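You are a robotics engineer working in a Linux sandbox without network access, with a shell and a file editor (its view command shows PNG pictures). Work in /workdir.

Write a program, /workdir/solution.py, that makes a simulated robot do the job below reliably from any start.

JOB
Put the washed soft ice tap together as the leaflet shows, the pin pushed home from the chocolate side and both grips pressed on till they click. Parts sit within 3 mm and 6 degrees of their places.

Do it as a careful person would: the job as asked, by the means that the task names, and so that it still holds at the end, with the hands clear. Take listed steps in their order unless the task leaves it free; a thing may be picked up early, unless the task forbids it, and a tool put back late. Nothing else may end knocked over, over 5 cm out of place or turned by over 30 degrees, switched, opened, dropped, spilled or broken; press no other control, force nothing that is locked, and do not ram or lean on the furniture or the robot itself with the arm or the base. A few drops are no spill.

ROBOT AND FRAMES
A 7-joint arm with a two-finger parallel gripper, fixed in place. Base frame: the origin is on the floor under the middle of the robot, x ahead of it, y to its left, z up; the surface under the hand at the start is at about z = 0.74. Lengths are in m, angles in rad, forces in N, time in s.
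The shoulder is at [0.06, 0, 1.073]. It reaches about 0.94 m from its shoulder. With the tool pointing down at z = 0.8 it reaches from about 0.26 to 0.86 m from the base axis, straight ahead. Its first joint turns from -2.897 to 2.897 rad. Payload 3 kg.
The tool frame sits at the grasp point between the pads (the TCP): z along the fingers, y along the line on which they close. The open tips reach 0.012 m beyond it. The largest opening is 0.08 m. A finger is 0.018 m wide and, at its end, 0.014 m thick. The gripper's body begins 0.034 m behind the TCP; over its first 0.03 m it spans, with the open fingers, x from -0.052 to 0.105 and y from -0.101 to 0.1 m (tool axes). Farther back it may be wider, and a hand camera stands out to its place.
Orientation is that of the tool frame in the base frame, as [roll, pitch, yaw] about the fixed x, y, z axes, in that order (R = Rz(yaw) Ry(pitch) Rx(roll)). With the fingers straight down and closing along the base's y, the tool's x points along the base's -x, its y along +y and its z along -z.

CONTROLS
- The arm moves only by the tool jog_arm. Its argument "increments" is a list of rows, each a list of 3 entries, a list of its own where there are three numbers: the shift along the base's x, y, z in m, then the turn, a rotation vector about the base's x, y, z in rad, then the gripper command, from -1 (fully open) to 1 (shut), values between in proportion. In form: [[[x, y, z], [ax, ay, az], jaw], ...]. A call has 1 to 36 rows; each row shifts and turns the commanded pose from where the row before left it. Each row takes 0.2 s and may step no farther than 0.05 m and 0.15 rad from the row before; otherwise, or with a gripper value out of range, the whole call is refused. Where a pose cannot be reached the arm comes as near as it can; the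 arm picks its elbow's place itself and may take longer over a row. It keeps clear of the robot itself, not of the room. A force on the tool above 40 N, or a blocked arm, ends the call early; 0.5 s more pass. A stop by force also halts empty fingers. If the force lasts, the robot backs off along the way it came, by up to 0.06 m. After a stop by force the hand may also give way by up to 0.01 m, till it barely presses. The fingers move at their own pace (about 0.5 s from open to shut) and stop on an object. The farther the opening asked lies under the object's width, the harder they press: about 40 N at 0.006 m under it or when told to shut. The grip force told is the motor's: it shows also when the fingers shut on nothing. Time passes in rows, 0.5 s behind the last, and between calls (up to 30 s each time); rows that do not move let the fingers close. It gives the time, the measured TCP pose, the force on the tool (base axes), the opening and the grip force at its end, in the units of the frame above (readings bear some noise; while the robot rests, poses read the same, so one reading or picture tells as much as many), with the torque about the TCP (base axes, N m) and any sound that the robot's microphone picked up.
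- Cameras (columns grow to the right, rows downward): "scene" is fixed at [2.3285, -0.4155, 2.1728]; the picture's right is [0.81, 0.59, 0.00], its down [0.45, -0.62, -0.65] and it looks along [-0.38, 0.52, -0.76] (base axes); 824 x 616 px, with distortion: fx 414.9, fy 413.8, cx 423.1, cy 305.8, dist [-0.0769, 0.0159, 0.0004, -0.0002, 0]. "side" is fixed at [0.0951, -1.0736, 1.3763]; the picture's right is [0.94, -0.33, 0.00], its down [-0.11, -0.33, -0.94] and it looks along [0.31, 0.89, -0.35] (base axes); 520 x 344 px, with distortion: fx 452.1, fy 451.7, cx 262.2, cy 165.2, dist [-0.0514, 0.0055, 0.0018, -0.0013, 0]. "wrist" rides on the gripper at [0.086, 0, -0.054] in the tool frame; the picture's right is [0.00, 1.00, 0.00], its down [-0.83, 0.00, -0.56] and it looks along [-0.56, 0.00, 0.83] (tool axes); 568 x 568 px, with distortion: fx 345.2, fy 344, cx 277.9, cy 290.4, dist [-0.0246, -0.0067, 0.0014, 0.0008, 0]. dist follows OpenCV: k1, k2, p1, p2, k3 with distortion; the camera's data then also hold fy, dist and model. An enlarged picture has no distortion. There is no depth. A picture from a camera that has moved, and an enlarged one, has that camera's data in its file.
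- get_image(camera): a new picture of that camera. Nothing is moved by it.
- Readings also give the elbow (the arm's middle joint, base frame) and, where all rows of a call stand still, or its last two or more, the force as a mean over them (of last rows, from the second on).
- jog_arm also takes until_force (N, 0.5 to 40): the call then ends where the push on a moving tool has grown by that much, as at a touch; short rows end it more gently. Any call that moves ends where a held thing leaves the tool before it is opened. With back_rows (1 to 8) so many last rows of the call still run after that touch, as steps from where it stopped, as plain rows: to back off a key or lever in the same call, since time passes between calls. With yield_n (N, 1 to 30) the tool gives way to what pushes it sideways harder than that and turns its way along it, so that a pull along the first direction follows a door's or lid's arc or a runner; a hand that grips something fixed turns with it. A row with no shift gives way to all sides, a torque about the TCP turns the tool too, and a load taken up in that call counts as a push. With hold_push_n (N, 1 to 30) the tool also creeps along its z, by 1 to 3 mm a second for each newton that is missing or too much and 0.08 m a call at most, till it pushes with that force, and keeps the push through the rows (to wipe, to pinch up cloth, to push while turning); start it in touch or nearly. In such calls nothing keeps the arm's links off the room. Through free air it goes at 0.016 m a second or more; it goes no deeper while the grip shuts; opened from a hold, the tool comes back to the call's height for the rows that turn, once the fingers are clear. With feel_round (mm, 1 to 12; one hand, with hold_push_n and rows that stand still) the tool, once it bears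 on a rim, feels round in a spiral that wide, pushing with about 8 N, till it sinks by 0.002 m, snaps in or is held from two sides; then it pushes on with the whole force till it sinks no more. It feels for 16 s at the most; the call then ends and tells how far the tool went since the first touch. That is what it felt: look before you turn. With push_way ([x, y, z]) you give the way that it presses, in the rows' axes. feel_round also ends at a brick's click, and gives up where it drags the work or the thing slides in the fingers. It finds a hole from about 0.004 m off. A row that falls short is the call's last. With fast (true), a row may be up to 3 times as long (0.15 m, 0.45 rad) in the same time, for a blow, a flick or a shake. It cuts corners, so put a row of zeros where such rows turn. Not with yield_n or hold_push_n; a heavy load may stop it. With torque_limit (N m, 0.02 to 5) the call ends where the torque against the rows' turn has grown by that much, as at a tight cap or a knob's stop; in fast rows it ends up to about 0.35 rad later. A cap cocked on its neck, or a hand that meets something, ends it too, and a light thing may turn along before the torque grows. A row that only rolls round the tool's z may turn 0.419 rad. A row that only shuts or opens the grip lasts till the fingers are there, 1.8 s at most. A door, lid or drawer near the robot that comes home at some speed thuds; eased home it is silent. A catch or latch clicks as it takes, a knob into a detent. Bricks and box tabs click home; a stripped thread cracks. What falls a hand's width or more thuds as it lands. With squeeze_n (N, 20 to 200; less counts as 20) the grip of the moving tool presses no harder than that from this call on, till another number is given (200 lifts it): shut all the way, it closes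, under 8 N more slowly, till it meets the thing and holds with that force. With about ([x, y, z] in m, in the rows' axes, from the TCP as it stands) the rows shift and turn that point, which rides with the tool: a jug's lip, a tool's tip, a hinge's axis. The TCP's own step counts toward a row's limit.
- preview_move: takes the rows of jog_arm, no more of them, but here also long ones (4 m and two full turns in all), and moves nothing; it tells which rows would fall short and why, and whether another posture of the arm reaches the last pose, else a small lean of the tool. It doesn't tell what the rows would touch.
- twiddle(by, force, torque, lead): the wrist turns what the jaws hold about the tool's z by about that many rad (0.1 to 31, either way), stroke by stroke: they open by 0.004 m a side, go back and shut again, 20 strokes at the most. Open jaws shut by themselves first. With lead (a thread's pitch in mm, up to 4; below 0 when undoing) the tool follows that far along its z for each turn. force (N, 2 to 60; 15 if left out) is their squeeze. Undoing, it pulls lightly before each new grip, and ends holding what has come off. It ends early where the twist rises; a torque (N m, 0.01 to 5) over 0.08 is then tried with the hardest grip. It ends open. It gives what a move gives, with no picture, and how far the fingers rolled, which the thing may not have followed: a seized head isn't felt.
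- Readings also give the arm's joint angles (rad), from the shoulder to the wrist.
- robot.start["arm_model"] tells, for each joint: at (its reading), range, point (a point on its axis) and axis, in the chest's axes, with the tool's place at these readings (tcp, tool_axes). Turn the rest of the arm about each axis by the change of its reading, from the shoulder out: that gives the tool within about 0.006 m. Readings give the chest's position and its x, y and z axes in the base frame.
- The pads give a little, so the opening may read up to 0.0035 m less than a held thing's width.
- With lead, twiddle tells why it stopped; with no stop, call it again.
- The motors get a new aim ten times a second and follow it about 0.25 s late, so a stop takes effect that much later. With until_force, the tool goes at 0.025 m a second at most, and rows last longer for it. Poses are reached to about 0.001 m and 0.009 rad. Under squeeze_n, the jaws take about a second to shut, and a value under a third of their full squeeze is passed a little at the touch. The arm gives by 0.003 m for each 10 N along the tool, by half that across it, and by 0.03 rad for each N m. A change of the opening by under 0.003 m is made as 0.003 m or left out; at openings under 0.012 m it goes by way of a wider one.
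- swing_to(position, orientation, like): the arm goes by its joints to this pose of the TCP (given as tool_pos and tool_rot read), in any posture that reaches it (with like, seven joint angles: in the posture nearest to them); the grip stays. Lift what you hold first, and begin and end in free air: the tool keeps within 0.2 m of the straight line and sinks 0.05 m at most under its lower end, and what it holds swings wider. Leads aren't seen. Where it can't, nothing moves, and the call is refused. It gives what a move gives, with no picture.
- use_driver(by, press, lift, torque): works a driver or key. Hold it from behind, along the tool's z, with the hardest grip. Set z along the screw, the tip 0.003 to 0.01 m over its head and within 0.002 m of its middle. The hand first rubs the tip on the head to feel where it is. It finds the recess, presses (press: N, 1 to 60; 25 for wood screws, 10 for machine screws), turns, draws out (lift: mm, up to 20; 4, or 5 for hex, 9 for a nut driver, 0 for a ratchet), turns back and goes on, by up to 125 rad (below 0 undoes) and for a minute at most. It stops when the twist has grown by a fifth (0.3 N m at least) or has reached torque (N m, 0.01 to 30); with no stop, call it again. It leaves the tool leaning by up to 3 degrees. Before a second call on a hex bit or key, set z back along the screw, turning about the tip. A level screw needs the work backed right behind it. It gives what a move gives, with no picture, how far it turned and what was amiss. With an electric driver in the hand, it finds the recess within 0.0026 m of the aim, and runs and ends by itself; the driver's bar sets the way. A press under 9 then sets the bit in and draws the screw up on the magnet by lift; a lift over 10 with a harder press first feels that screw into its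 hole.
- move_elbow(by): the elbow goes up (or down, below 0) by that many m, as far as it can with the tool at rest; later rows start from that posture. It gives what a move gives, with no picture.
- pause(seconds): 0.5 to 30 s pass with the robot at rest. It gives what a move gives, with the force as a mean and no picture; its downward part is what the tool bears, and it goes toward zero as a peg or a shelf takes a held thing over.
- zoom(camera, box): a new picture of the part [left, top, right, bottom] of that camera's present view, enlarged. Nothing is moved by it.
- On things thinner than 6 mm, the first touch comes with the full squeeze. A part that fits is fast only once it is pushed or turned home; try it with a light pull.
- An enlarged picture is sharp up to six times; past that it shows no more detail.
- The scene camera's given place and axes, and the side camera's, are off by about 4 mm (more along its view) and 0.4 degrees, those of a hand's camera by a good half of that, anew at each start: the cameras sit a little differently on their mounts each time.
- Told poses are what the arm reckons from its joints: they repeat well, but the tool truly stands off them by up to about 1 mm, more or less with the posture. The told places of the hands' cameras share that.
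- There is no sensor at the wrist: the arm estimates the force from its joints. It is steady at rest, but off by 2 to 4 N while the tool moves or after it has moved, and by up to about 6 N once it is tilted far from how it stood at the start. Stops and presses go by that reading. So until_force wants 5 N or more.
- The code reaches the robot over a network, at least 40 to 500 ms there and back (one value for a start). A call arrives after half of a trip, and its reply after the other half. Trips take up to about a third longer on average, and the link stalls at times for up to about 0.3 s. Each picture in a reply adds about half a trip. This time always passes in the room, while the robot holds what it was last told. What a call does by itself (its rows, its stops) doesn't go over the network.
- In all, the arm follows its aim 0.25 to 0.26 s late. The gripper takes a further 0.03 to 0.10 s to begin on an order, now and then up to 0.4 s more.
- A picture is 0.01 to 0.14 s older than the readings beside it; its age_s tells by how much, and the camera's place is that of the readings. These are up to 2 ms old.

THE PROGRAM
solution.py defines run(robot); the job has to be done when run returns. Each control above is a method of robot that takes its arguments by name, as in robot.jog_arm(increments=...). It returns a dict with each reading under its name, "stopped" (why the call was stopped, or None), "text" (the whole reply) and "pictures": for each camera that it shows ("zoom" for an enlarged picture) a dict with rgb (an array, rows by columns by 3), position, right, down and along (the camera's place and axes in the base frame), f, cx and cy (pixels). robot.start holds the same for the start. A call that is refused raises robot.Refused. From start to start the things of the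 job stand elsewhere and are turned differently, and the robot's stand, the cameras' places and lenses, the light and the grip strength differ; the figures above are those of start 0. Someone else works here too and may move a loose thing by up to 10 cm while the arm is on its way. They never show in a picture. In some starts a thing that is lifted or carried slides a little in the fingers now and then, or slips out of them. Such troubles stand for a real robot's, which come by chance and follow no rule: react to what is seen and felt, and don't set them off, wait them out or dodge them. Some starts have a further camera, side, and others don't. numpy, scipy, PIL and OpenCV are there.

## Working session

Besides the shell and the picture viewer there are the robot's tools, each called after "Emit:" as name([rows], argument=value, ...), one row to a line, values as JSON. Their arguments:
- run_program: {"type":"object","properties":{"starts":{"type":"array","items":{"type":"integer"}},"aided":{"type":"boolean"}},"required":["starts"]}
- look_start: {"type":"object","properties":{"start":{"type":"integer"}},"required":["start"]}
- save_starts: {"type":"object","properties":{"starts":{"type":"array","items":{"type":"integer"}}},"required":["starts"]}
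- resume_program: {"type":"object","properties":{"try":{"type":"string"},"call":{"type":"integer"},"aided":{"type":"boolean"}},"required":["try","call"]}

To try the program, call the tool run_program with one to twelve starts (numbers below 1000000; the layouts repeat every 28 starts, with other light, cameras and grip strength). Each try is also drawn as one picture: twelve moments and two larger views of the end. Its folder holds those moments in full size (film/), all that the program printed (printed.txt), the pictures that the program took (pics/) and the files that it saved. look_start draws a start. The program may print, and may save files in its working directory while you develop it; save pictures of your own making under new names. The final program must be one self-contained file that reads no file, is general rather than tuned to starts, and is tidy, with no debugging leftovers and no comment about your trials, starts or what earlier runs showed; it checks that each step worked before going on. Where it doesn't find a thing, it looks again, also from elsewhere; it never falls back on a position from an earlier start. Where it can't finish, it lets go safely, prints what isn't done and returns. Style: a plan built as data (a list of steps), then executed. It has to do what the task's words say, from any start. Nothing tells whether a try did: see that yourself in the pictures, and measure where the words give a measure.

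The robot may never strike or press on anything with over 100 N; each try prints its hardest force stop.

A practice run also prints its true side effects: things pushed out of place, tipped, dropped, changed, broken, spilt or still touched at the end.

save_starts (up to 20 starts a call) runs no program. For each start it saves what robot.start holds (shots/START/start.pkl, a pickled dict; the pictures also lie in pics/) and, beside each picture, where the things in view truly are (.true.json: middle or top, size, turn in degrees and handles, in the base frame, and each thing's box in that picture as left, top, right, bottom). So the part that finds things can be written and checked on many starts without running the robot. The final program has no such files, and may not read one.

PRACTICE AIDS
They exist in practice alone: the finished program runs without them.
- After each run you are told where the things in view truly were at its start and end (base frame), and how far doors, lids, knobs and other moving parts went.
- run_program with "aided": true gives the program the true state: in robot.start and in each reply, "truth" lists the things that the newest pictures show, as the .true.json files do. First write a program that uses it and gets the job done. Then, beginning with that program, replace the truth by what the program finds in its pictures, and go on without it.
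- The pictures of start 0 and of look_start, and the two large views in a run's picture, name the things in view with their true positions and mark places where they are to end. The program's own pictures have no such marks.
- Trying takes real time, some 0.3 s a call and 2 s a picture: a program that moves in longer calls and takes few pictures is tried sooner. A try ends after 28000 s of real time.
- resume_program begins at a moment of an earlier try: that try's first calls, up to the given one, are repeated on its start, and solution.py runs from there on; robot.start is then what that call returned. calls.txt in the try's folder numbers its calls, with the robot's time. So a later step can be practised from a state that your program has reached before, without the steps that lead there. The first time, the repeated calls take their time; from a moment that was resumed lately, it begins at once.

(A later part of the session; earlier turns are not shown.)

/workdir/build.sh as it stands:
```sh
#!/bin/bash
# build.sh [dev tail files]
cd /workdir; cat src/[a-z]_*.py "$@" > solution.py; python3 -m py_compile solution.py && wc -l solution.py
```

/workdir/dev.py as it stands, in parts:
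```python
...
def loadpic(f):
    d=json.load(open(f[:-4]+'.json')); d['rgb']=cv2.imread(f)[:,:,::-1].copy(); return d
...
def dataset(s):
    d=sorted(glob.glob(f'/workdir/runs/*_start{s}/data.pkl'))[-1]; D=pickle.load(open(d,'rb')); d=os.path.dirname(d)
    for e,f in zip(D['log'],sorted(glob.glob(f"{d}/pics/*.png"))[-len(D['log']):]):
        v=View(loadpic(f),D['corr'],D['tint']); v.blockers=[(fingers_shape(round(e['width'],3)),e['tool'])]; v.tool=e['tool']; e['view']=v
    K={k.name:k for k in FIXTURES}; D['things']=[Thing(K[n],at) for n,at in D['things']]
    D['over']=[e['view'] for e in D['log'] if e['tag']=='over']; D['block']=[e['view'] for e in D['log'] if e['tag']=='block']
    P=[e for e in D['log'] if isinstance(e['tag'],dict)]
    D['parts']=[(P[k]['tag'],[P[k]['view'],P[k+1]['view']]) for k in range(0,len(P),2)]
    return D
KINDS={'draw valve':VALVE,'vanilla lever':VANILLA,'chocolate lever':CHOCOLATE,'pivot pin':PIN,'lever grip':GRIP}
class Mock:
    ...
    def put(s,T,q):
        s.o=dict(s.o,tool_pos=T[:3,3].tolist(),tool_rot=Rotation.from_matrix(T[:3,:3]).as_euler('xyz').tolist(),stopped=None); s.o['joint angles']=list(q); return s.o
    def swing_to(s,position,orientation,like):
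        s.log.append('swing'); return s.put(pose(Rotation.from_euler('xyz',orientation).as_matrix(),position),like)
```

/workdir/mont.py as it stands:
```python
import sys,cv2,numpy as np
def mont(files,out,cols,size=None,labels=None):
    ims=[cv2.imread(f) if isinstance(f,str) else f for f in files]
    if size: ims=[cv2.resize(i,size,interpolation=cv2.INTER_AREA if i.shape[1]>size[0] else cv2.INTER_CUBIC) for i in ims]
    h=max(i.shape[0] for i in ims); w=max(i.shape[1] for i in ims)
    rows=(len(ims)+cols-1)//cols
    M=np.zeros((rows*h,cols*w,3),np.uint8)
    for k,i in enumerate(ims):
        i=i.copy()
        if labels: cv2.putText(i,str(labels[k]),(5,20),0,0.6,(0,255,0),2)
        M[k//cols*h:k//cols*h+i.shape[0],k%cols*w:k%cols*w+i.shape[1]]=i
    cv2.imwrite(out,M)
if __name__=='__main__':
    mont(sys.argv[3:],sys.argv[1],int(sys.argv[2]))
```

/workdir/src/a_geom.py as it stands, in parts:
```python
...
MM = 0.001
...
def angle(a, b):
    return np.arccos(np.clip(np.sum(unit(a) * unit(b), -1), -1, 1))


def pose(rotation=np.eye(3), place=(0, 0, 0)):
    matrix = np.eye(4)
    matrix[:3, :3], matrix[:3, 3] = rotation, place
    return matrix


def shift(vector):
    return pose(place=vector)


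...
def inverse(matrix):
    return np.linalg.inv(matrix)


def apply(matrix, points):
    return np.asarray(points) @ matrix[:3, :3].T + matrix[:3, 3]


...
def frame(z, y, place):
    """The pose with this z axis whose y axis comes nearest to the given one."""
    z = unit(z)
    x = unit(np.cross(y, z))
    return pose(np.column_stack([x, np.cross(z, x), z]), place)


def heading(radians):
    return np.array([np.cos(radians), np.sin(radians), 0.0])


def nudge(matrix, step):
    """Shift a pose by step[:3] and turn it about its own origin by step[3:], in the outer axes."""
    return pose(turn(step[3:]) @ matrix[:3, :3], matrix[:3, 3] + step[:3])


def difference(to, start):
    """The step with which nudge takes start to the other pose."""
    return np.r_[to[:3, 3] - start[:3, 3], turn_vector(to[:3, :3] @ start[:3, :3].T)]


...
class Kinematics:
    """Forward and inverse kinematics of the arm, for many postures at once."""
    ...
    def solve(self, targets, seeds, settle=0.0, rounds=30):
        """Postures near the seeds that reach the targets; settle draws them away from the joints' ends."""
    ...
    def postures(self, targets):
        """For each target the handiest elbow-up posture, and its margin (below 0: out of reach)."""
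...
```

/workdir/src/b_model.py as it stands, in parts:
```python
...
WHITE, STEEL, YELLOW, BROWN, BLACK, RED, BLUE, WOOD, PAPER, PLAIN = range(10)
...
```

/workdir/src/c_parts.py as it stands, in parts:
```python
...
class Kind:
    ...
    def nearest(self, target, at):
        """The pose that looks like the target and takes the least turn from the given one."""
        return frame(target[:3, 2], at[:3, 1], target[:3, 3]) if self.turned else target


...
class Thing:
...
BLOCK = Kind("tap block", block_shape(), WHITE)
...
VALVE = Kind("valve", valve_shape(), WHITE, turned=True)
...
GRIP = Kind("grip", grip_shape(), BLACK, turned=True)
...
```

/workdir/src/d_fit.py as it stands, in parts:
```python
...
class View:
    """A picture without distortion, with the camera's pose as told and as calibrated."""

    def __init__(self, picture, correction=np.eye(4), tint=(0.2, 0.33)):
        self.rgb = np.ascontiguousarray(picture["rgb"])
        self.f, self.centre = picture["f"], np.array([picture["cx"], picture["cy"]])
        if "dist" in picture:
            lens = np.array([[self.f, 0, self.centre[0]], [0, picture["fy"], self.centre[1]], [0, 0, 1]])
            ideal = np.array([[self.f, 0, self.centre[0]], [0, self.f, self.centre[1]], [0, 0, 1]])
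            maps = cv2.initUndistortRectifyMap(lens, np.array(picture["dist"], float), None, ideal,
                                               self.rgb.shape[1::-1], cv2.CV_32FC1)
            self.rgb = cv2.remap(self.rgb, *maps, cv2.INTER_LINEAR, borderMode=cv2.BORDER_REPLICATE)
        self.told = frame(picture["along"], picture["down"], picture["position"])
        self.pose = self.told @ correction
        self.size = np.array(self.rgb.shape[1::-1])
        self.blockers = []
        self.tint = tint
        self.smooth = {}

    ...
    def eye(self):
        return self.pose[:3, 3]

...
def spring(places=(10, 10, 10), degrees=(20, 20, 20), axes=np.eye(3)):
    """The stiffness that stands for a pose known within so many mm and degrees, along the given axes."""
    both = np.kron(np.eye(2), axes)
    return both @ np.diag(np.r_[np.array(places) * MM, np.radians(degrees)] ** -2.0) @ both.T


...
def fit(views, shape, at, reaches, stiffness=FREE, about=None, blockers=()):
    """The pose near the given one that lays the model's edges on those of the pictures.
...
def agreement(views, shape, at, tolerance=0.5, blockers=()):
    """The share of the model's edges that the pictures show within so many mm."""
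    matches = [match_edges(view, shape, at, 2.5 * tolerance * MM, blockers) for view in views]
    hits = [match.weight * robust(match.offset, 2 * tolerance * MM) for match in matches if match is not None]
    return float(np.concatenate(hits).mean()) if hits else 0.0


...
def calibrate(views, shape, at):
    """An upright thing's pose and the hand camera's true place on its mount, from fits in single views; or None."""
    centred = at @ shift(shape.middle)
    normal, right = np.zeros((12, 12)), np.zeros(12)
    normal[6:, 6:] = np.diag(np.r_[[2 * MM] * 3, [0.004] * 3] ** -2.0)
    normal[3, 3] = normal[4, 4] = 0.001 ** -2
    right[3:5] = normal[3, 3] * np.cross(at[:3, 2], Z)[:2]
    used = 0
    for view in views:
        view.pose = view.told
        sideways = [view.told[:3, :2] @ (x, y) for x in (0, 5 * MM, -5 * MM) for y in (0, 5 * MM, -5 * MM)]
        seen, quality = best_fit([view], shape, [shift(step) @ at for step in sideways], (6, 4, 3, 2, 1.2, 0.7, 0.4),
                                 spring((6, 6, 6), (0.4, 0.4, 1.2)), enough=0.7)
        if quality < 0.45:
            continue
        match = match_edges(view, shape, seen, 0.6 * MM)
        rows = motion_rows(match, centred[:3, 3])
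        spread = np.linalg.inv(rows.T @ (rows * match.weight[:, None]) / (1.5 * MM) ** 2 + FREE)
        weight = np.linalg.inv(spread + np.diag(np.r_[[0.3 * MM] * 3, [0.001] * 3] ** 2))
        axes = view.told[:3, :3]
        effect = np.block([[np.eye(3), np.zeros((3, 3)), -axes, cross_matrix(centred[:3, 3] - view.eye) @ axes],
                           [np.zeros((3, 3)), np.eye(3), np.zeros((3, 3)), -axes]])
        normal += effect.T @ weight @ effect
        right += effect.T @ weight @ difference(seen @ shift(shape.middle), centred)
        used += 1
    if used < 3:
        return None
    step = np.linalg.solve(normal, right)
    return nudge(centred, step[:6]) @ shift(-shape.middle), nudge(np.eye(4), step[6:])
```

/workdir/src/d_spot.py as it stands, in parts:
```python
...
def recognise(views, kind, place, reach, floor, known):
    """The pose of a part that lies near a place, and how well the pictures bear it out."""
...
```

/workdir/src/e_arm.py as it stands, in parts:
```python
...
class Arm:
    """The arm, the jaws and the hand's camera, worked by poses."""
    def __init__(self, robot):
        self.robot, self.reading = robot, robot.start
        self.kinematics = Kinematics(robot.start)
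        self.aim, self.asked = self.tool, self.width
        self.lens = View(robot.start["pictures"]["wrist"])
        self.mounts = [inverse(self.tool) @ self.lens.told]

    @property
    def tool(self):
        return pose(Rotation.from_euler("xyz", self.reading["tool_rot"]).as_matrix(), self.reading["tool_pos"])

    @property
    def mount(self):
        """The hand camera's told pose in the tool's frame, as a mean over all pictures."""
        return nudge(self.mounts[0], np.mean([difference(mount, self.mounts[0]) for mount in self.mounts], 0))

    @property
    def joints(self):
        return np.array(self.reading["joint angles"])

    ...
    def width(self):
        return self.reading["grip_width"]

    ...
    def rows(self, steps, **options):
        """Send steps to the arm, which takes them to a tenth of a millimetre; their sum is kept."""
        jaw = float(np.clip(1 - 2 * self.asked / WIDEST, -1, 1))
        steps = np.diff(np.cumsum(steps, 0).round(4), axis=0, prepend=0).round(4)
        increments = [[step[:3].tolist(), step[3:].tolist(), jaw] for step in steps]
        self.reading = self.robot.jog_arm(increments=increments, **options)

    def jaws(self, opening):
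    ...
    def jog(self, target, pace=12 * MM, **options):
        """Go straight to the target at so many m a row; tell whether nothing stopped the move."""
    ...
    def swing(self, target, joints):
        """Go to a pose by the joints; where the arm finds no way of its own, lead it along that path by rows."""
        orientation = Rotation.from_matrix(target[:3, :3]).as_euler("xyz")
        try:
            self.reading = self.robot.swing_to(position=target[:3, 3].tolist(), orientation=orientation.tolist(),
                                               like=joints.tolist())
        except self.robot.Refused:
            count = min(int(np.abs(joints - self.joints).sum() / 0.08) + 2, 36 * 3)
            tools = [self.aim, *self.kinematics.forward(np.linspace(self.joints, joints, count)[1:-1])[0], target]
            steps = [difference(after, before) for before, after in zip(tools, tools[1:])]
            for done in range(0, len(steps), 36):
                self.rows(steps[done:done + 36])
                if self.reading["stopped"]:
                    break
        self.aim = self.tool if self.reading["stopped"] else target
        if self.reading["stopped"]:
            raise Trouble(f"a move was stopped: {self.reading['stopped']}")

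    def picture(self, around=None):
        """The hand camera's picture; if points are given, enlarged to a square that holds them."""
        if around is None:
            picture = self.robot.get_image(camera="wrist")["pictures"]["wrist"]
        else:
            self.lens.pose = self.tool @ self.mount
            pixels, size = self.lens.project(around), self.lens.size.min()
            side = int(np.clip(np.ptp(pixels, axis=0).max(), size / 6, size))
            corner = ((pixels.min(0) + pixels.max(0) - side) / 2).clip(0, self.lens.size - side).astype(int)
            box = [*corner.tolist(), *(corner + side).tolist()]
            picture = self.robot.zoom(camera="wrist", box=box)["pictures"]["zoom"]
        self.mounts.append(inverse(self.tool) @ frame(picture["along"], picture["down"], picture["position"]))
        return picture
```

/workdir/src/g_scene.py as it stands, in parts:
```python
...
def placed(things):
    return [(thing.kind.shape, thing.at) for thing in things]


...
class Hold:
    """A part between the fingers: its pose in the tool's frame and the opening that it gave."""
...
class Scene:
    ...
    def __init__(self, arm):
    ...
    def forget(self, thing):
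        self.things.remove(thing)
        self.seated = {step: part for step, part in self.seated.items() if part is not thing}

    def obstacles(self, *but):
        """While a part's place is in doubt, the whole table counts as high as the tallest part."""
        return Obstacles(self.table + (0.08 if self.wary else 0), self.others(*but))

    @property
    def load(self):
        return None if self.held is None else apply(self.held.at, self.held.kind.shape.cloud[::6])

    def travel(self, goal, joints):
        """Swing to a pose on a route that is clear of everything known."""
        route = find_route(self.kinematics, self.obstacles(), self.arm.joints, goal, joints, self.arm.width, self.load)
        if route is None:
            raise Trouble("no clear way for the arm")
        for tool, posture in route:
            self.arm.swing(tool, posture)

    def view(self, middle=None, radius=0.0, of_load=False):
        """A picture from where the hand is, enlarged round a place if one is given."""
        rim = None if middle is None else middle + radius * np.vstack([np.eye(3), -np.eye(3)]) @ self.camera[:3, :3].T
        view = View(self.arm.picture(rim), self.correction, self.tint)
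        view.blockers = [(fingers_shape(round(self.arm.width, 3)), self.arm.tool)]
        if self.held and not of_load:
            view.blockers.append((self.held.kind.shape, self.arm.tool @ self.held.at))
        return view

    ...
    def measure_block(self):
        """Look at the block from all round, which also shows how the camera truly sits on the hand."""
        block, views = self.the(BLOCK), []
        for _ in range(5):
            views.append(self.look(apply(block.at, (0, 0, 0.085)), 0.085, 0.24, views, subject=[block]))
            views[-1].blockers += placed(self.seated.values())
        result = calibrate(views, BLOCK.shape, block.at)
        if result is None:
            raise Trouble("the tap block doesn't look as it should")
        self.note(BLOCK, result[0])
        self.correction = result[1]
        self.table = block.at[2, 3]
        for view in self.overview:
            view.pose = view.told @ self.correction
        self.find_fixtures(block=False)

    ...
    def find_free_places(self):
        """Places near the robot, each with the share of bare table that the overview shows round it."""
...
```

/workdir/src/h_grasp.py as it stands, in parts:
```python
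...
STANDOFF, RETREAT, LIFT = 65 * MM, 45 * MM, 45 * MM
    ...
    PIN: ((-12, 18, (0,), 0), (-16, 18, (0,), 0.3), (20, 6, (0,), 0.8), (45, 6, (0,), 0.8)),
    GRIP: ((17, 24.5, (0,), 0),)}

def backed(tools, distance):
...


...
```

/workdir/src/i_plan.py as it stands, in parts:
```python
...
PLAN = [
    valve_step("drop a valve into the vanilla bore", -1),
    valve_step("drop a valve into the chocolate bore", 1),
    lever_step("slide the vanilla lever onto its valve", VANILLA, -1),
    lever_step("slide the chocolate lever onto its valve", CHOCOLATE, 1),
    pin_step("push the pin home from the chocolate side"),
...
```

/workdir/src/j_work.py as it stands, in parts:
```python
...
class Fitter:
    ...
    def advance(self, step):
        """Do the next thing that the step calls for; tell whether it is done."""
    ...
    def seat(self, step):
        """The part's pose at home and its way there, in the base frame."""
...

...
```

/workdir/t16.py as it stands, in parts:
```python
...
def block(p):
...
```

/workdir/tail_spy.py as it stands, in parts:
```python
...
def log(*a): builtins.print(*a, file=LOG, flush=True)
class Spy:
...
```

View /workdir/v/b.png

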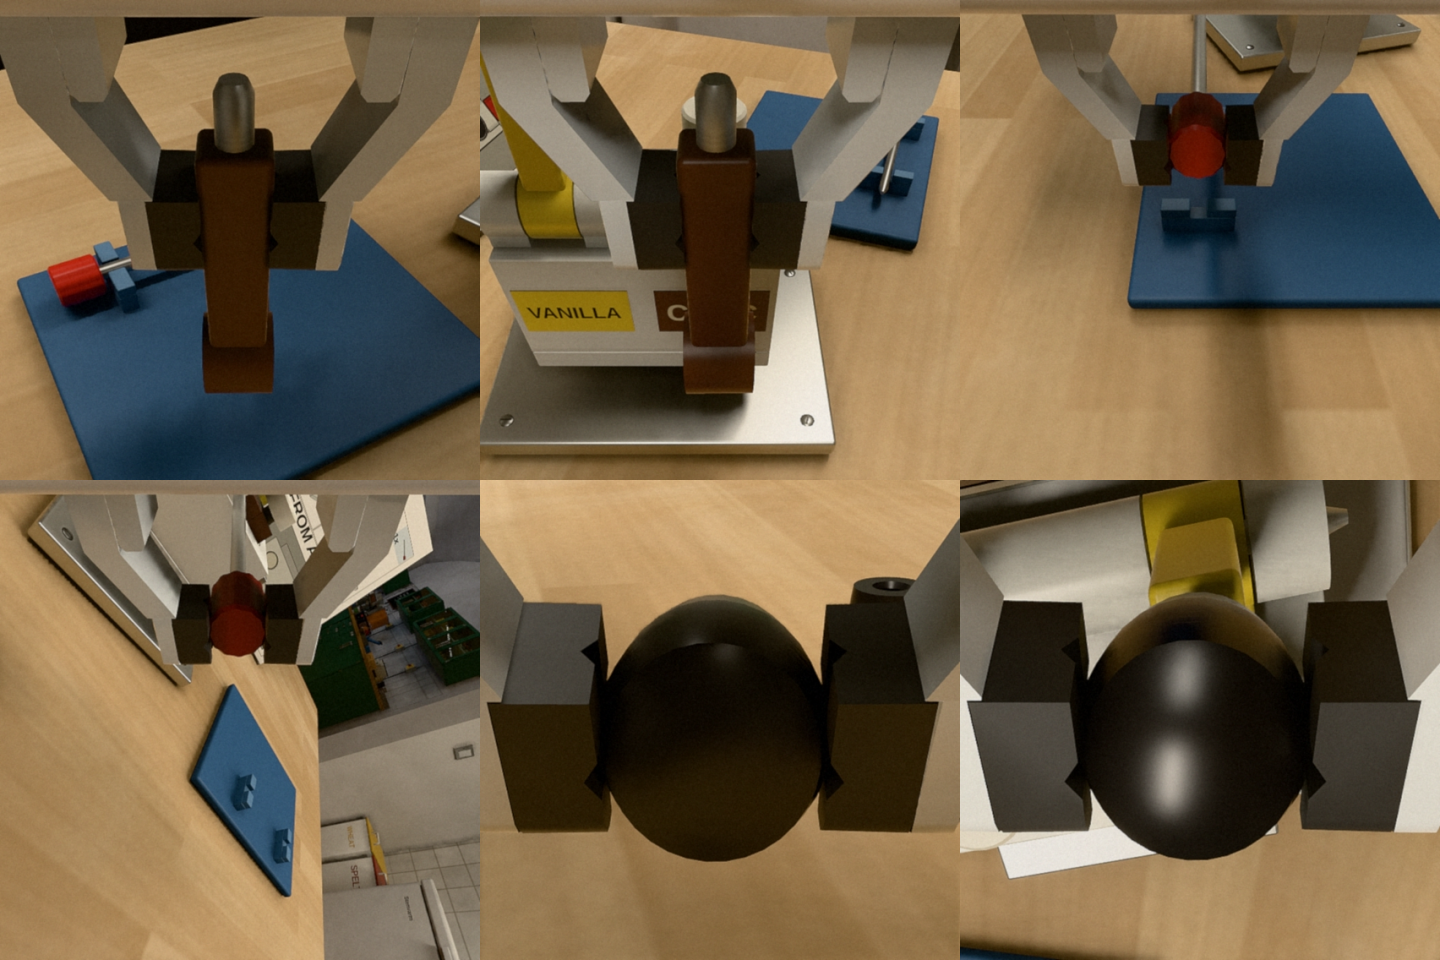

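```bash
cd /workdir && cat > tail_t.py <<'E'
def run(robot):
    robot = Spy(robot); arm = Arm(robot); K = arm.kinematics
    def rd(tag, o, T):
        if 'tool_pos' in o:
            t = pose(Rotation.from_euler("xyz", o["tool_rot"]).as_matrix(), o["tool_pos"]); d = difference(t, T)*1000
        else: d = None
        c = ''
        if o.get('pictures'):
            p = list(o['pictures'].values())[0]; c = difference(frame(p['along'], p['down'], p['position']) @ inverse(arm.mounts[0]), T)*1000
        log(tag, o.get('time_s'), d, c)
    for T in [frame(-Z, heading(0.3), (0.55, 0.25, 1.0)), frame(-Z, heading(3.0), (0.5, 0.0, 1.05)), frame((0.5,0.3,-0.6), heading(1.9), (0.55, 0.2, 1.0)), frame(-Z, heading(1.5), (0.5, 0.1, 1.0))]:
        q, m = K.postures([T]); t0 = time.time(); arm.swing(T, q[0]); rd('swing', robot.last, T); t1 = time.time()
        o = robot.zoom(camera='wrist', box=[100,100,400,400]); rd('zoom', o, T); t2 = time.time()
        rd('pause', robot.pause(seconds=0.5), T); t3 = time.time()
        rd('zoom', robot.zoom(camera='wrist', box=[100,100,400,400]), T)
        t4 = time.time(); rd('pause', robot.pause(seconds=5), T); t5 = time.time()
        arm.jog(shift(0.06*X) @ T); rd('jog', robot.last, arm.aim); t6 = time.time()
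        rd('zoom', robot.zoom(camera='wrist', box=[100,100,400,400]), arm.aim)
        rd('pause', robot.pause(seconds=0.5), arm.aim); t7 = time.time()
        arm.jog(T, 2*MM); t8 = time.time()
        log('real', np.array([t1-t0, t2-t1, t3-t2, t5-t4, t6-t5, t8-t7]))
    log(list(o), o['text'])
E
./build.sh tail_spy.py tail_t.py
```

```text
1947 solution.py
```

Emit:
run_program(starts=[0], aided=true)

```text
start 0: the program ran to its end; ended at 83 s after 36 calls; force stops 0; side effects: none; picture: runs/020_start0/film.png
truly, at the start (base frame, m): soft ice tap block middle [0.642, 0.143, 0.8], turned -161.0 degrees; draw valve middle [0.664, 0.4, 0.789], turned -123.0 degrees; vanilla lever middle [0.667, -0.011, 0.789], turned -145.0 degrees; draw valve middle [0.656, 0.357, 0.789], turned 0.0 degrees; chocolate lever middle [0.639, -0.101, 0.789], turned 63.0 degrees; pivot pin middle [0.551, -0.081, 0.762], turned -90.0 degrees; lever grip middle [0.47, 0.372, 0.754], turned 79.0 degrees; lever grip middle [0.601, 0.272, 0.752], turned 166.0 degrees; lever board middle [0.595, -0.075, 0.752], turned -90.0 degrees
truly, at the end (base frame, m): soft ice tap block middle [0.642, 0.143, 0.8], turned -161.0 degrees; draw valve middle [0.664, 0.4, 0.789], turned -123.0 degrees; vanilla lever middle [0.667, -0.011, 0.789], turned -145.0 degrees; draw valve middle [0.656, 0.357, 0.789], turned 0.0 degrees; chocolate lever middle [0.639, -0.101, 0.789], turned 63.0 degrees; pivot pin middle [0.551, -0.081, 0.762], turned -90.0 degrees; lever grip middle [0.47, 0.372, 0.754], turned 79.0 degrees; lever grip middle [0.601, 0.272, 0.752], turned 166.0 degrees; lever board middle [0.595, -0.075, 0.752], turned -90.0 degrees; valve board middle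 [0.595, 0.365, 0.751], turned -90.0 degrees; soft ice tap leaflet middle [0.896, 0.181, 0.873], turned -91.0 degrees
```

```bash
cd /workdir && grep -v "^   [0-9]" runs/020_start0/log.txt | cut -c1-400
```

```text
swing 3.1 [-0.5   0.6  -0.3  -1.06  3.43 -1.8 ] 
zoom None None [-0.12 -1.37 -0.17 -0.73  4.84 -2.37]
pause 4.5 [-0.2   0.3   0.2  -0.47  1.52  0.2 ] 
zoom None None [-0.3  -1.24 -0.15 -0.99  4.83 -0.9 ]
pause 10.6 [-0.2   0.3   0.2  -0.47  1.52  0.2 ] 
jog 12.2 [-0.1   0.1   0.1  -1.06  3.43  0.2 ] 
zoom None None [ 0.25 -1.26 -0.65 -1.23  5.73 -0.99]
pause 13.6 [ 0.1   0.3  -0.1  -0.47  1.52  0.2 ] 
real [1.54 1.41 0.9  2.37 1.59 5.33]
swing 25.3 [ 0.2  -0.1   0.    1.76 -1.86  0.39] 
zoom None None [-1.42  0.51  0.47  5.16 -2.53 -2.37]
pause 26.6 [ 0.3   0.1   0.1   1.75 -1.86 -1.61] 
zoom None None [-1.28  0.6   0.37  5.12 -2.42 -2.9 ]
pause 32.5 [ 0.3   0.1   0.1   1.75 -1.86 -1.61] 
jog 34.1 [ 0.3   0.2   0.3   1.92 -0.69 -1.61] 
zoom None None [-1.55  0.69  0.03  4.78 -1.83 -2.5 ]
pause 35.4 [ 0.    0.2   0.2   1.75 -1.86 -1.61] 
real [4.29 1.52 1.33 4.49 2.43 5.38]
swing 45.5 [ 0.1   0.3   0.    2.34 -2.5  -5.26] 
zoom None None [ 0.32  0.34  0.8   3.09 -1.58 -7.16]
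pause 46.9 [ 0.2   0.4   0.    2.34 -2.5  -3.26] 
zoom None None [ 0.39  0.3   0.8   3.09 -1.58 -6.47]
pause 52.7 [ 0.1   0.4  -0.1   2.34 -2.5  -3.26] 
jog 54.3 [-0.4   0.3  -0.1   3.07 -0.14 -1.88] 
zoom None None [-0.48  0.36  1.08  3.38 -1.21 -6.88]
pause 55.6 [-0.4   0.4  -0.2   2.34 -2.5  -3.26] 
real [3.71 1.14 0.92 4.89 2.19 5.22]
swing 66.0 [-0.2  -0.8   0.5  -3.72 -1.75  3.2 ] 
zoom None None [ 0.31 -0.75  0.21 -4.08 -1.06  1.29]
pause 67.3 [-0.1  -0.5   0.5  -3.72 -1.75  3.2 ] 
zoom None None [ 0.3  -0.58  0.09 -3.5  -0.84  1.69]
pause 73.2 [-0.1  -0.5   0.5  -3.72 -1.75  3.2 ] 
jog 74.8 [ 0.    0.4   0.4  -3.58  0.25  3.2 ] 
zoom None None [-0.05  0.03 -0.08 -3.47  0.02  1.83]
pause 76.1 [-0.4   0.5   0.3  -3.72 -1.75  3.2 ] 
real [4.58 1.01 1.05 3.9  2.28 4.41]
['stopped', 'text', '1.86 times; it has an f, cx and cy of its own', 'truth', 'pictures'] 1.86 times; it has an f, cx and cy of its own
```

```bash
cd /workdir && cat > t21.py <<'E'
from dev import *
for s in map(int,sys.argv[1:]):
    D=dataset(s); B=[t for t in D['things'] if t.kind is BLOCK][0].at
    allv=[e['view'] for e in D['log']]; told=[v.told for v in allv]
    ms=[inverse(v.tool)@v.told for v in allv]
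    mount=nudge(ms[0],np.mean([difference(m,ms[0]) for m in ms[:8]],0))
    known=placed(t for t in D['things'] if t.kind.colour!=BLUE)
    for mode in ('told','tool'):
        for v,t in zip(allv,told): v.told=t if mode=='told' else v.tool@mount
        at,corr=calibrate(D['block'],BLOCK.shape,B)
        for v in allv: v.pose=v.told@corr
        E=[];Q=[]
        for t,vs in D['parts']:
            k=KINDS[t['name']]; p,q=recognise(vs,k,np.array(t['centre']),0.006,at[2,3],known); Q.append(q)
        R=[]
        for v in D['block']:
            a=fit([v],BLOCK.shape,at,(3,2,1.2,0.7,0.4),spring((3,3,0.01),(0.01,0.01,1))); R.append(difference(a,at)[:2]*1000)
        print(s,mode,'corr',difference(corr,np.eye(4))*1000,'block rms',np.sqrt(np.mean(np.square(R))).round(2),'agree',round(agreement(D['block'],BLOCK.shape,at),3),'parts',np.mean(Q).round(3),'z',round(at[2,3]*1000,1),flush=True)
E
(python3 t21.py 0 1 2 4 6 > /tmp/a & python3 t21.py 7 8 9 11 13 >/tmp/b; wait; cat /tmp/a /tmp/b)
```

```text
0 told corr [-0.57 -0.81 -2.64 -0.94 -0.48  0.14] block rms 0.24 agree 0.856 parts 0.883 z 739.6
0 tool corr [-0.36  0.18 -2.99 -1.08 -1.23  0.31] block rms 0.12 agree 0.881 parts 0.878 z 740.4
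1 told corr [ 0.63 -2.31 -2.82  3.33  0.95  1.07] block rms 0.08 agree 0.928 parts 0.914 z 740.0
1 tool corr [ 0.18 -2.02 -3.21  3.52  1.25  0.42] block rms 0.16 agree 0.895 parts 0.884 z 740.4
2 told corr [ 0.75  0.65  2.99 -0.55 -0.04 -1.48] block rms 0.15 agree 0.877 parts 0.878 z 739.9
2 tool corr [ 0.74  0.98  2.29 -0.34  0.37 -1.66] block rms 0.11 agree 0.887 parts 0.856 z 740.7
4 told corr [ 1.01 -0.72  2.41 -1.34  2.85  2.9 ] block rms 0.15 agree 0.893 parts 0.877 z 740.3
4 tool corr [ 1.64 -0.45  2.4  -1.14  2.96  2.65] block rms 0.2 agree 0.859 parts 0.887 z 740.2
6 told corr [-1.18 -0.79  0.59  1.48 -2.61 -0.26] block rms 0.14 agree 0.884 parts 0.857 z 740.6
6 tool corr [-1.19 -0.9   0.47  1.52 -2.89 -0.95] block rms 0.11 agree 0.897 parts 0.894 z 740.5
7 told corr [ 1.4   1.9   5.89 -0.69  1.81 -1.01] block rms 0.17 agree 0.873 parts 0.895 z 740.3
7 tool corr [ 1.56  1.65  5.65  0.29  1.51 -2.  ] block rms 0.2 agree 0.847 parts 0.855 z 740.5
8 told corr [-1.83  0.55  0.6  -0.19 -2.51 -1.66] block rms 0.1 agree 0.895 parts 0.873 z 740.5
8 tool corr [-1.98  1.34  0.56  0.41 -2.27 -0.97] block rms 0.23 agree 0.846 parts 0.89 z 740.8
9 told corr [-0.35 -0.24 -0.11  1.51  1.17  1.33] block rms 0.09 agree 0.881 parts 0.873 z 738.9
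9 tool corr [-0.32  0.29 -0.91  1.62  0.94  0.55] block rms 0.21 agree 0.831 parts 0.869 z 740.0
11 told corr [-0.57 -1.76  1.42 -2.02  0.5   0.17] block rms 0.24 agree 0.858 parts 0.879 z 740.9
11 tool corr [-0.24 -1.62  1.18 -1.42  0.67  0.4 ] block rms 0.15 agree 0.876 parts 0.862 z 741.2
13 told corr [ 1.22 -1.4  -4.43 -1.25 -1.04 -3.06] block rms 0.13 agree 0.858 parts 0.838 z 739.5
13 tool corr [ 1.32 -1.49 -4.77 -0.89 -1.19 -3.79] block rms 0.29 agree 0.835 parts 0.822 z 739.9
```

```bash
cd /workdir && cat > t21.py <<'E'
from dev import *
from scipy.optimize import least_squares
for s in map(int,sys.argv[1:]):
    D=dataset(s); B=[t for t in D['things'] if t.kind is BLOCK][0].at
    allv=[e['view'] for e in D['log']]; told=[v.told for v in allv]
    ms=[inverse(v.tool)@v.told for v in allv]
    def res(x): return np.concatenate([difference(nudge(v.tool@nudge(ms[0],x[:6]),x[6:]),t)*(1,1,1,.2,.2,.2) for v,t in zip(allv,told)])
    x=least_squares(res,np.zeros(12)).x
    x0=least_squares(lambda y:res(np.r_[y,np.zeros(6)]),np.zeros(6)).x
    rm=lambda r:np.sqrt((r.reshape(-1,6)**2).mean(0))*(1e3,1e3,1e3,5e3,5e3,5e3)
    print(s,'E',x[6:]*1000,'res',rm(res(x)),'before',rm(res(np.r_[x0,np.zeros(6)])))
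    known=placed(t for t in D['things'] if t.kind.colour!=BLUE)
    for mode in ('told','undo'):
        for v,t in zip(allv,told): v.told=t if mode=='told' else nudge(t,-x[6:])
        at,corr=calibrate(D['block'],BLOCK.shape,B)
        for v in allv: v.pose=v.told@corr
        E=[];Q=[]
        for t,vs in D['parts']:
            k=KINDS[t['name']]; p,q=recognise(vs,k,np.array(t['centre']),0.006,at[2,3],known); Q.append(q)
            if k in (VALVE,GRIP): E.append((apply(p,k.shape.middle)-t['centre'])*1000)
        R=[]
        for v in D['block']:
            a=fit([v],BLOCK.shape,at,(3,2,1.2,0.7,0.4),spring((3,3,0.01),(0.01,0.01,1))); R.append(difference(a,at)[:2]*1000)
        print('   ',mode,'corr',difference(corr,np.eye(4))*1000,'block rms',np.sqrt(np.mean(np.square(R))).round(2),'agree',round(agreement(D['block'],BLOCK.shape,at),3),'parts',np.mean(Q).round(3),'z',round(at[2,3]*1000,1),'err',np.mean(E,0).round(1),flush=True)
E
(python3 t21.py 0 1 2 4 6 > /tmp/a & python3 t21.py 7 8 9 11 13 >/tmp/b; wait; cat /tmp/a /tmp/b)
```

```text
0 E [-0.82 -0.81 -0.16  2.08  1.45 -0.58] res [0.19 0.22 0.21 0.71 0.64 0.74] before [0.77 0.72 0.23 1.89 1.55 0.82]
    told corr [-0.57 -0.81 -2.64 -0.94 -0.48  0.14] block rms 0.24 agree 0.856 parts 0.883 z 739.6 err [-0.7 -0.8 -0.1]
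    undo corr [-0.68 -0.7  -2.65 -0.56 -0.47  0.54] block rms 0.07 agree 0.893 parts 0.882 z 739.8 err [ 0.5 -0.5  0.1]
1 E [-0.18  1.08  0.26 -0.4  -0.4  -0.82] res [0.36 0.27 0.28 0.89 0.72 0.94] before [0.45 1.03 0.28 0.96 0.83 0.95]
    told corr [ 0.63 -2.31 -2.82  3.33  0.95  1.07] block rms 0.08 agree 0.928 parts 0.914 z 740.0 err [ 0.   1.2 -0.2]
    undo corr [ 0.52 -2.3  -2.83  3.35  0.9   1.12] block rms 0.08 agree 0.926 parts 0.915 z 739.7 err [ 0.1  0.2 -0.5]
2 E [ 0.93  0.39  0.27 -1.13 -0.59  1.39] res [0.32 0.24 0.19 0.91 1.02 0.8 ] before [0.95 0.43 0.18 1.38 1.23 0.83]
    told corr [ 0.75  0.65  2.99 -0.55 -0.04 -1.48] block rms 0.15 agree 0.877 parts 0.878 z 739.9 err [ 1.1  0.4 -0. ]
    undo corr [ 0.97  0.72  2.94 -0.36 -0.07 -1.38] block rms 0.13 agree 0.882 parts 0.877 z 739.7 err [-0.   0.2 -0.2]
4 E [-0.15 -1.29  0.32 -0.43  0.1  -0.26] res [0.18 0.22 0.28 0.72 0.92 0.79] before [0.4  1.21 0.29 0.83 0.92 0.79]
    told corr [ 1.01 -0.72  2.41 -1.34  2.85  2.9 ] block rms 0.15 agree 0.893 parts 0.877 z 740.3 err [-0.4 -1.1  0.3]
    undo corr [ 0.97 -0.71  2.41 -1.36  2.84  2.85] block rms 0.16 agree 0.891 parts 0.892 z 740.0 err [-0.2  0.2  0. ]
6 E [ 0.81  0.44  0.27 -0.32  1.33 -0.94] res [0.28 0.14 0.37 0.95 0.85 1.02] before [0.78 0.48 0.36 1.13 1.44 1.01]
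    told corr [-1.18 -0.79  0.59  1.48 -2.61 -0.26] block rms 0.14 agree 0.884 parts 0.857 z 740.6 err [1.4 0.3 0.7]
    undo corr [-1.28 -0.76  0.58  1.54 -2.77 -0.24] block rms 0.15 agree 0.887 parts 0.864 z 740.4 err [ 0.9 -0.1  0.5]
7 E [ 1.15  0.48  0.11  0.88 -1.26 -2.18] res [0.3  0.25 0.26 1.16 1.04 1.02] before [1.15 0.57 0.26 1.46 1.68 1.03]
    told corr [ 1.4   1.9   5.89 -0.69  1.81 -1.01] block rms 0.17 agree 0.873 parts 0.895 z 740.3 err [1.5 0.4 0.2]
    undo corr [ 1.15  1.91  5.9  -0.6   1.6  -0.88] block rms 0.19 agree 0.867 parts 0.894 z 740.2 err [ 0.  -0.2  0. ]
8 E [-1.22 -0.18  0.32  0.51  0.6   2.94] res [0.33 0.28 0.23 1.09 1.18 0.98] before [1.15 0.46 0.25 1.31 1.24 0.96]
    told corr [-1.83  0.55  0.6  -0.19 -2.51 -1.66] block rms 0.1 agree 0.895 parts 0.873 z 740.5 err [-1.7 -0.4  0.2]
    undo corr [-1.42  0.56  0.62 -0.1  -2.36 -1.61] block rms 0.12 agree 0.885 parts 0.837 z 740.2 err [-0.3 -0.4 -0.1]
9 E [ 0.95 -0.6   0.44  1.28  0.34 -1.19] res [0.23 0.22 0.19 0.89 0.7  0.92] before [0.91 0.65 0.2  1.53 0.88 0.91]
    told corr [-0.35 -0.24 -0.11  1.51  1.17  1.33] block rms 0.09 agree 0.881 parts 0.873 z 738.9 err [ 1.8 -1.3 -1.1]
    undo corr [-0.52 -0.17 -0.19  1.52  1.22  1.15] block rms 0.09 agree 0.881 parts 0.873 z 738.6 err [ 0.9 -1.  -1.4]
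11 E [ 1.26 -0.35  0.24  1.49  0.57  1.94] res [0.31 0.28 0.27 0.68 0.93 0.85] before [1.22 0.48 0.28 1.54 1.14 0.85]
    told corr [-0.57 -1.76  1.42 -2.02  0.5   0.17] block rms 0.24 agree 0.858 parts 0.879 z 740.9 err [ 1.6 -0.3  1.1]
    undo corr [-0.35 -1.74  1.46 -1.88  0.8   0.  ] block rms 0.22 agree 0.866 parts 0.877 z 740.6 err [ 0.4 -0.2  0.8]
13 E [ 0.8  -0.02 -0.15  0.04 -0.59 -0.82] res [0.23 0.35 0.26 0.86 1.82 2.41] before [0.76 0.43 0.26 0.86 1.9  2.41]
    told corr [ 1.22 -1.4  -4.43 -1.25 -1.04 -3.06] block rms 0.13 agree 0.858 parts 0.838 z 739.5 err [ 0.4  0.  -0.7]
    undo corr [ 1.11 -1.42 -4.43 -1.3  -1.11 -3.03] block rms 0.13 agree 0.861 parts 0.838 z 739.7 err [-0.5  0.1 -0.6]
```

```bash
cd /workdir && for d in runs/012*; do echo $d $(stat -c %y $d/pics/000_scene.png $d/calls.txt | cut -c12-19); done
```

```text
runs/012_start11 00:00:00 00:00:00
runs/012_start13 00:00:00 00:00:00
runs/012_start15 00:00:00 00:00:00
runs/012_start16 00:00:00 00:00:00
runs/012_start17 00:00:00 00:00:00
runs/012_start18 00:00:00 00:00:00
runs/012_start2 00:00:00 00:00:00
runs/012_start4 00:00:00 00:00:00
runs/012_start6 00:00:00 00:00:00
runs/012_start7 00:00:00 00:00:00
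runs/012_start8 00:00:00 00:00:00
runs/012_start9 00:00:00 00:00:00
```

```bash
cd /workdir && python3 - <<'E'
def sub(f,a,b,n=1):
    s=open(f).read(); assert s.count(a)>=1,(f,a); open(f,'w').write(s.replace(a,b) if n==0 else s.replace(a,b,n))
e='src/e_arm.py'
sub(e,'''        self.robot, self.reading = robot, robot.start
        self.kinematics = Kinematics(robot.start)
        self.aim, self.asked = self.tool, self.width
        self.lens = View(robot.start["pictures"]["wrist"])
        self.mounts = [inverse(self.tool) @ self.lens.told]

    @property
    def tool(self):
        return pose(Rotation.from_euler("xyz", self.reading["tool_rot"]).as_matrix(), self.reading["tool_pos"])

    @property
    def mount(self):
        """The hand camera's told pose in the tool's frame, as a mean over all pictures."""
        return nudge(self.mounts[0], np.mean([difference(mount, self.mounts[0]) for mount in self.mounts], 0))
''','''        self.robot, self.kinematics = robot, Kinematics(robot.start)
        self.read(robot.start)
        self.aim, self.asked = self.tool, self.width
        self.lens = View(robot.start["pictures"]["wrist"])
        self.pairs, self.heard = [], set()
        self.match_camera(self.lens.told)

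    def read(self, reading):
        self.reading = reading
        self.tool = pose(Rotation.from_euler("xyz", reading["tool_rot"]).as_matrix(), reading["tool_pos"])

    def match_camera(self, told):
        """From all pictures so far: the camera's mount on the tool, and the standing bias of its told pose."""
        self.pairs.append((self.tool, told))
        first = inverse(self.pairs[0][0]) @ self.pairs[0][1]
        rows = [np.hstack([tool[:3, :3], np.eye(3)]) for tool, _ in self.pairs] + [0.25 * np.eye(6)[3:]]
        misfits = [difference(camera, tool @ first).reshape(2, 3).T for tool, camera in self.pairs] + [np.zeros((3, 2))]
        solution = np.linalg.lstsq(np.vstack(rows), np.vstack(misfits), rcond=None)[0]
        self.mount, self.bias = nudge(first, solution[:3].T.ravel()), solution[3:].T.ravel()
        self.tool = nudge(told, -self.bias) @ inverse(self.mount)
''')
sub(e,'''        self.reading = self.robot.jog_arm(increments=increments, **options)
''','''        self.read(self.robot.jog_arm(increments=increments, **options))
        self.heard.add(self.reading.get("heard"))
''')
sub(e,'''            self.reading = self.robot.swing_to(position=target[:3, 3].tolist(), orientation=orientation.tolist(),
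                                               like=joints.tolist())''','''            self.read(self.robot.swing_to(position=target[:3, 3].tolist(), orientation=orientation.tolist(),
                                          like=joints.tolist()))''')
sub(e,'''        self.mounts.append(inverse(self.tool) @ frame(picture["along"], picture["down"], picture["position"]))
''','''        self.match_camera(frame(picture["along"], picture["down"], picture["position"]))
''')
f='src/d_fit.py'
sub(f,'def __init__(self, picture, correction=np.eye(4), tint=(0.2, 0.33)):','def __init__(self, picture, tint=(0.2, 0.33)):')
sub(f,'''        self.told = frame(picture["along"], picture["down"], picture["position"])
        self.pose = self.told @ correction
''','''        self.pose = self.told = frame(picture["along"], picture["down"], picture["position"])
''')
sub(f,'''    """An upright thing's pose and the hand camera's true place on its mount, from fits in single views; or None."""''','''    """An upright thing's pose and a correction of the camera's pose in its own frame, from fits in single views; or None."""''')
sub(f,'''        view.pose = view.told
        sideways = [view.told[:3, :2]''','''        sideways = [view.pose[:3, :2]''')
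sub(f,"axes = view.told[:3, :3]","axes = view.pose[:3, :3]")
g='src/g_scene.py'
sub(g,'''        view = View(self.arm.picture(rim), self.correction, self.tint)
''','''        view = View(self.arm.picture(rim), self.tint)
        self.align([view])
''')
sub(g,'''    @property
    def camera(self):''','''    def align(self, views):
        """Give the views the camera's true pose, as well as it is known."""
        for view in views:
            view.pose = nudge(view.told, -self.arm.bias) @ self.correction

    @property
    def camera(self):''')
sub(g,'''        result = calibrate(views, BLOCK.shape, block.at)
''','''        self.correction = np.eye(4)
        self.align(views)
        result = calibrate(views, BLOCK.shape, block.at)
''')
sub(g,'''        for view in self.overview:
            view.pose = view.told @ self.correction
''','''        self.align(self.overview)
''')
sub('src/h_grasp.py',"GRIP: ((17, 24.5, (0,), 0),)}","GRIP: ((17, 24.5, (0,), 0), (12, 24.2, (0,), 0.2), (7, 24, (0,), 0.5))}")
sub('dev.py',"v=View(loadpic(f),D['corr'],D['tint']);","v=View(loadpic(f),D['tint']); v.pose=v.told@D['corr'];")
E
cat > t22.py <<'E'
# planning-only rehearsal on the recorded datasets
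from dev import *
res=pickle.load(open('res.pkl','rb'))
class Dry(Fitter):
    def grasp(s,part,grasp,reach):
        s.arm.robot.o['grip_width']=reach.opening; s.scene.travel(reach.entry,reach.joints)
        s.go(reach.tool); s.scene.forget(part); s.arm.robot.o['grip_width']=grasp.width-MM; s.scene.held=Hold(part.kind,inverse(grasp.tool),grasp.width-MM)
        s.out+=f' [{grasp.cost:.1f}+{reach.cost:.1f} l{np.degrees(angle(reach.tool[:3,2],-Z)):.0f}'
    def go(s,T):
        q=s.kinematics.solve([T],[s.arm.joints])[0][0]; s.arm.read(s.arm.robot.put(T,q)); s.arm.aim=T
    def check_hold(s): pass
    def set_down(s,end,opening):
        k=s.scene.held.kind; T=end@inverse(s.scene.held.at); s.out+=f' table l{np.degrees(angle(T[:3,2],-Z)):.0f} t{np.degrees(angle(end[:3,2],Z)):.0f}]'
        s.go(backed(T,RETREAT)); s.scene.held=None; s.scene.things.append(Thing(k,end)); s.detours+=1
    def insert(s,step,short,opening):
        home,way=s.seat(step); h=s.scene.held; end=shift(-short*way)@h.kind.nearest(home,s.arm.tool@h.at); s.end(step,end)
    def end(s,step,end):
        h=s.scene.held; T=end@inverse(h.at)
        s.out+=f' seat l{np.degrees(angle(T[:3,2],-Z)):.0f}]'
        s.go(backed(T,RETREAT)); p=s.scene.seated[step]=Thing(h.kind,end); s.scene.things.append(p); s.scene.held=None
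    def press(s,step,end,short=0): s.pressed=end@s.scene.held.at
    def leave(s,step,opening): s.end(step,s.pressed)
    def is_home(s,step): return np.linalg.norm(s.scene.seated[step].at[:3,3]-s.seat(step)[0][:3,3])<0.003
for n in map(int,sys.argv[1:]):
    D=dataset(n); F=Dry(Mock(n)); sc=F.scene; sc.things=list(D['things']); sc.table=D['table']; sc.wary=False; sc.overview=D['over']; F.stale=False
    F.arm.jog=lambda T,*a,**k:(F.go(T),True)[1]
    known=placed(t for t in D['things'] if t.kind.colour!=BLUE)
    for t,vs in D['parts']:
        k=KINDS[t['name']]; sc.things.append(Thing(k,recognise(vs,k,np.array(t['centre']),0.006,sc.table,known)[0]))
    sc.free_places=sc.find_free_places(); t0=time.time(); F.out=f'{n}:'
    for step in PLAN:
        F.out+=f'\n  {step.kind.name[:5]}'; F.detours=0; t1=time.time()
        try:
            for _ in range(9):
                if F.advance(step): break
        except Trouble as e:
            F.out+=f' TROUBLE {e}'; sc.held=None
        F.out+=f' {time.time()-t1:.0f}s'
    print(F.out.replace('\n  ',' | '),flush=True)
E
(python3 t22.py 0 1 2 4 6 7 8 > /tmp/a & python3 t22.py 9 11 13 16 17 18 >/tmp/b; wait; cat /tmp/a /tmp/b)
```

```text
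0: | valve [0.0+0.0 l0 seat l0] 2s | valve [0.0+0.0 l0 seat l0] 1s | vanil [0.0+0.0 l0 seat l0] 2s | choco [0.0+0.0 l0 seat l0] 5s | pin [0.5+0.1 l0 seat l60] 5s | grip [2.2+0.6 l16 seat l75] 13s | grip TROUBLE the grip can't be taken where it lies 9s
1: | valve [0.2+0.2 l1 table l0 t90] [0.2+0.5 l15 seat l75] 14s | valve TROUBLE the valve can't be taken where it lies 2s | vanil [0.0+0.0 l0 seat l0] 3s | choco [0.0+0.0 l0 seat l0] 2s | pin [0.2+0.2 l1 table l0 t90] [0.8+0.2 l0 table l0 t90] [0.8+0.2 l0 table l0 t90] [0.8+0.2 l0 table l0 t90] [0.8+0.2 l0 51s | grip seat l90] 2s | grip [0.2+0.2 l30 seat l30] 24s
2: | valve [0.0+0.0 l0 seat l0] 1s | valve [1.2+0.3 l15 table l15 t90] [0.8+0.8 l45 seat l45] 14s | vanil TROUBLE the vanilla lever can't be taken where it lies 1s | choco [0.0+0.0 l0 seat l0] 0s | pin [0.2+0.5 l15 seat l52] [0.3+0.6 l60 seat l60] 18s | grip [0.0+0.0 l0 seat l0] 4s | grip [0.2+0.3 l12 seat l75] 6s
4: | valve [0.0+0.0 l0 seat l0] 2s | valve [0.0+0.0 l0 seat l0] 1s | vanil TROUBLE the vanilla lever can't be taken where it lies 0s | choco [0.0+0.0 l0 seat l0] 2s | pin [0.5+0.5 l13 seat l42] 4s | grip [0.0+0.5 l15 seat l15] 10s | grip [1.7+0.8 l18 seat l75] 11s
6: | valve [0.2+0.7 l15 seat l75] 11s | valve TROUBLE the valve can't be taken where it lies 4s | vanil [0.0+0.0 l0 seat l0] 4s | choco [0.0+0.0 l0 seat l0] 2s | pin [0.5+0.2 l0 seat l60] 4s | grip [0.0+0.0 l0 seat l0] 2s | grip [0.2+0.1 l3 seat l90] 7s
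7: | valve [0.0+0.0 l0 seat l0] 1s | valve [0.2+0.6 l15 seat l75] 3s | vanil [0.0+0.0 l15 seat l15] 2s | choco [0.0+0.0 l0 seat l0] 2s | pin [1.1+0.3 l16 seat l33] 5s | grip [0.0+0.0 l0 seat l0] 12s | grip [2.2+2.0 l21 table l15 t90] [0.2+0.4 l15 seat l75] 21s
8: | valve [0.0+0.0 l0 seat l0] 1s | valve [0.2+0.5 l15 seat l75] 5s | vanil TROUBLE the vanilla lever can't be taken where it lies 0s | choco [0.0+0.0 l0 seat l0] 3s | pin [0.5+0.6 l16 seat l42] 10s | grip [0.0+0.0 l0 seat l0] 6s | grip [0.0+0.0 l0 seat l0] 3s
9: | valve [1.7+0.7 l18 seat l75] 13s | valve [0.8+0.2 l15 table l15 t90] [0.2+0.6 l15 seat l75] 17s | vanil [0.0+0.0 l0 seat l0] 3s | choco [0.0+0.0 l1 seat l0] 5s | pin [0.5+0.2 l0 seat l60] 6s | grip [0.0+0.0 l0 seat l0] 3s | grip TROUBLE the grip can't be taken where it lies 4s
11: | valve [0.0+0.0 l0 seat l0] 1s | valve [0.2+0.4 l15 seat l75] 3s | vanil [1.7+1.0 l0 seat l0] 7s | choco [0.0+0.0 l0 seat l0] 3s | pin [0.5+0.6 l15 seat l42] 9s | grip [0.0+0.0 l0 seat l0] 6s | grip TROUBLE the grip can't be taken where it lies 4s
13: | valve [0.0+0.0 l0 seat l0] 1s | valve [0.0+0.0 l0 seat l0] 2s | vanil TROUBLE the vanilla lever can't be taken where it lies 2s | choco TROUBLE the chocolate lever can't be taken where it lies 1s | pin [0.5+0.2 l1 seat l0] 3s | grip [0.0+0.0 l0 seat l0] 1s | grip [0.2+0.4 l12 seat l75] 6s
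16: | valve [0.0+0.0 l0 seat l0] 1s | valve [0.0+0.0 l15 seat l15] 1s | vanil TROUBLE the vanilla lever can't be taken where it lies 1s | choco [0.0+0.0 l0 seat l0] 0s | pin [0.8+0.1 l3 table l0 t90] [1.0+0.6 l0 seat l40] [0.3+0.6 l60 seat l60] 23s | grip [0.0+0.0 l0 seat l0] 4s | grip [0.0+0.0 l0 seat l0] 2s
17: | valve [0.0+0.0 l0 seat l0] 1s | valve [0.2+0.8 l15 seat l75] 4s | vanil [0.0+0.0 l0 seat l0] 3s | choco [0.0+0.0 l0 seat l0] 4s | pin [0.5+0.6 l15 seat l42] 8s | grip TROUBLE the grip can't be taken where it lies 21s | grip TROUBLE the grip can't be taken where it lies 21s
18: | valve [0.2+0.6 l15 seat l75] 10s | valve [1.2+1.0 l30 table l30 t90] [0.2+0.5 l15 seat l75] 16s | vanil [0.0+0.1 l30 seat l30] 3s | choco [0.0+0.0 l0 table l0 t0] [0.0+0.0 l0 table l0 t0] [0.0+0.0 l0 table l0 t0] [0.0+0.0 l0 table l0 t0] [0.0+0.0 l0 11s | pin TROUBLE the chocolate lever can't be put anywhere as it is held 0s | grip [0.0+0.2 l15 seat l15] 2s | grip [0.0+0.2 l15 seat l15] 3s
```

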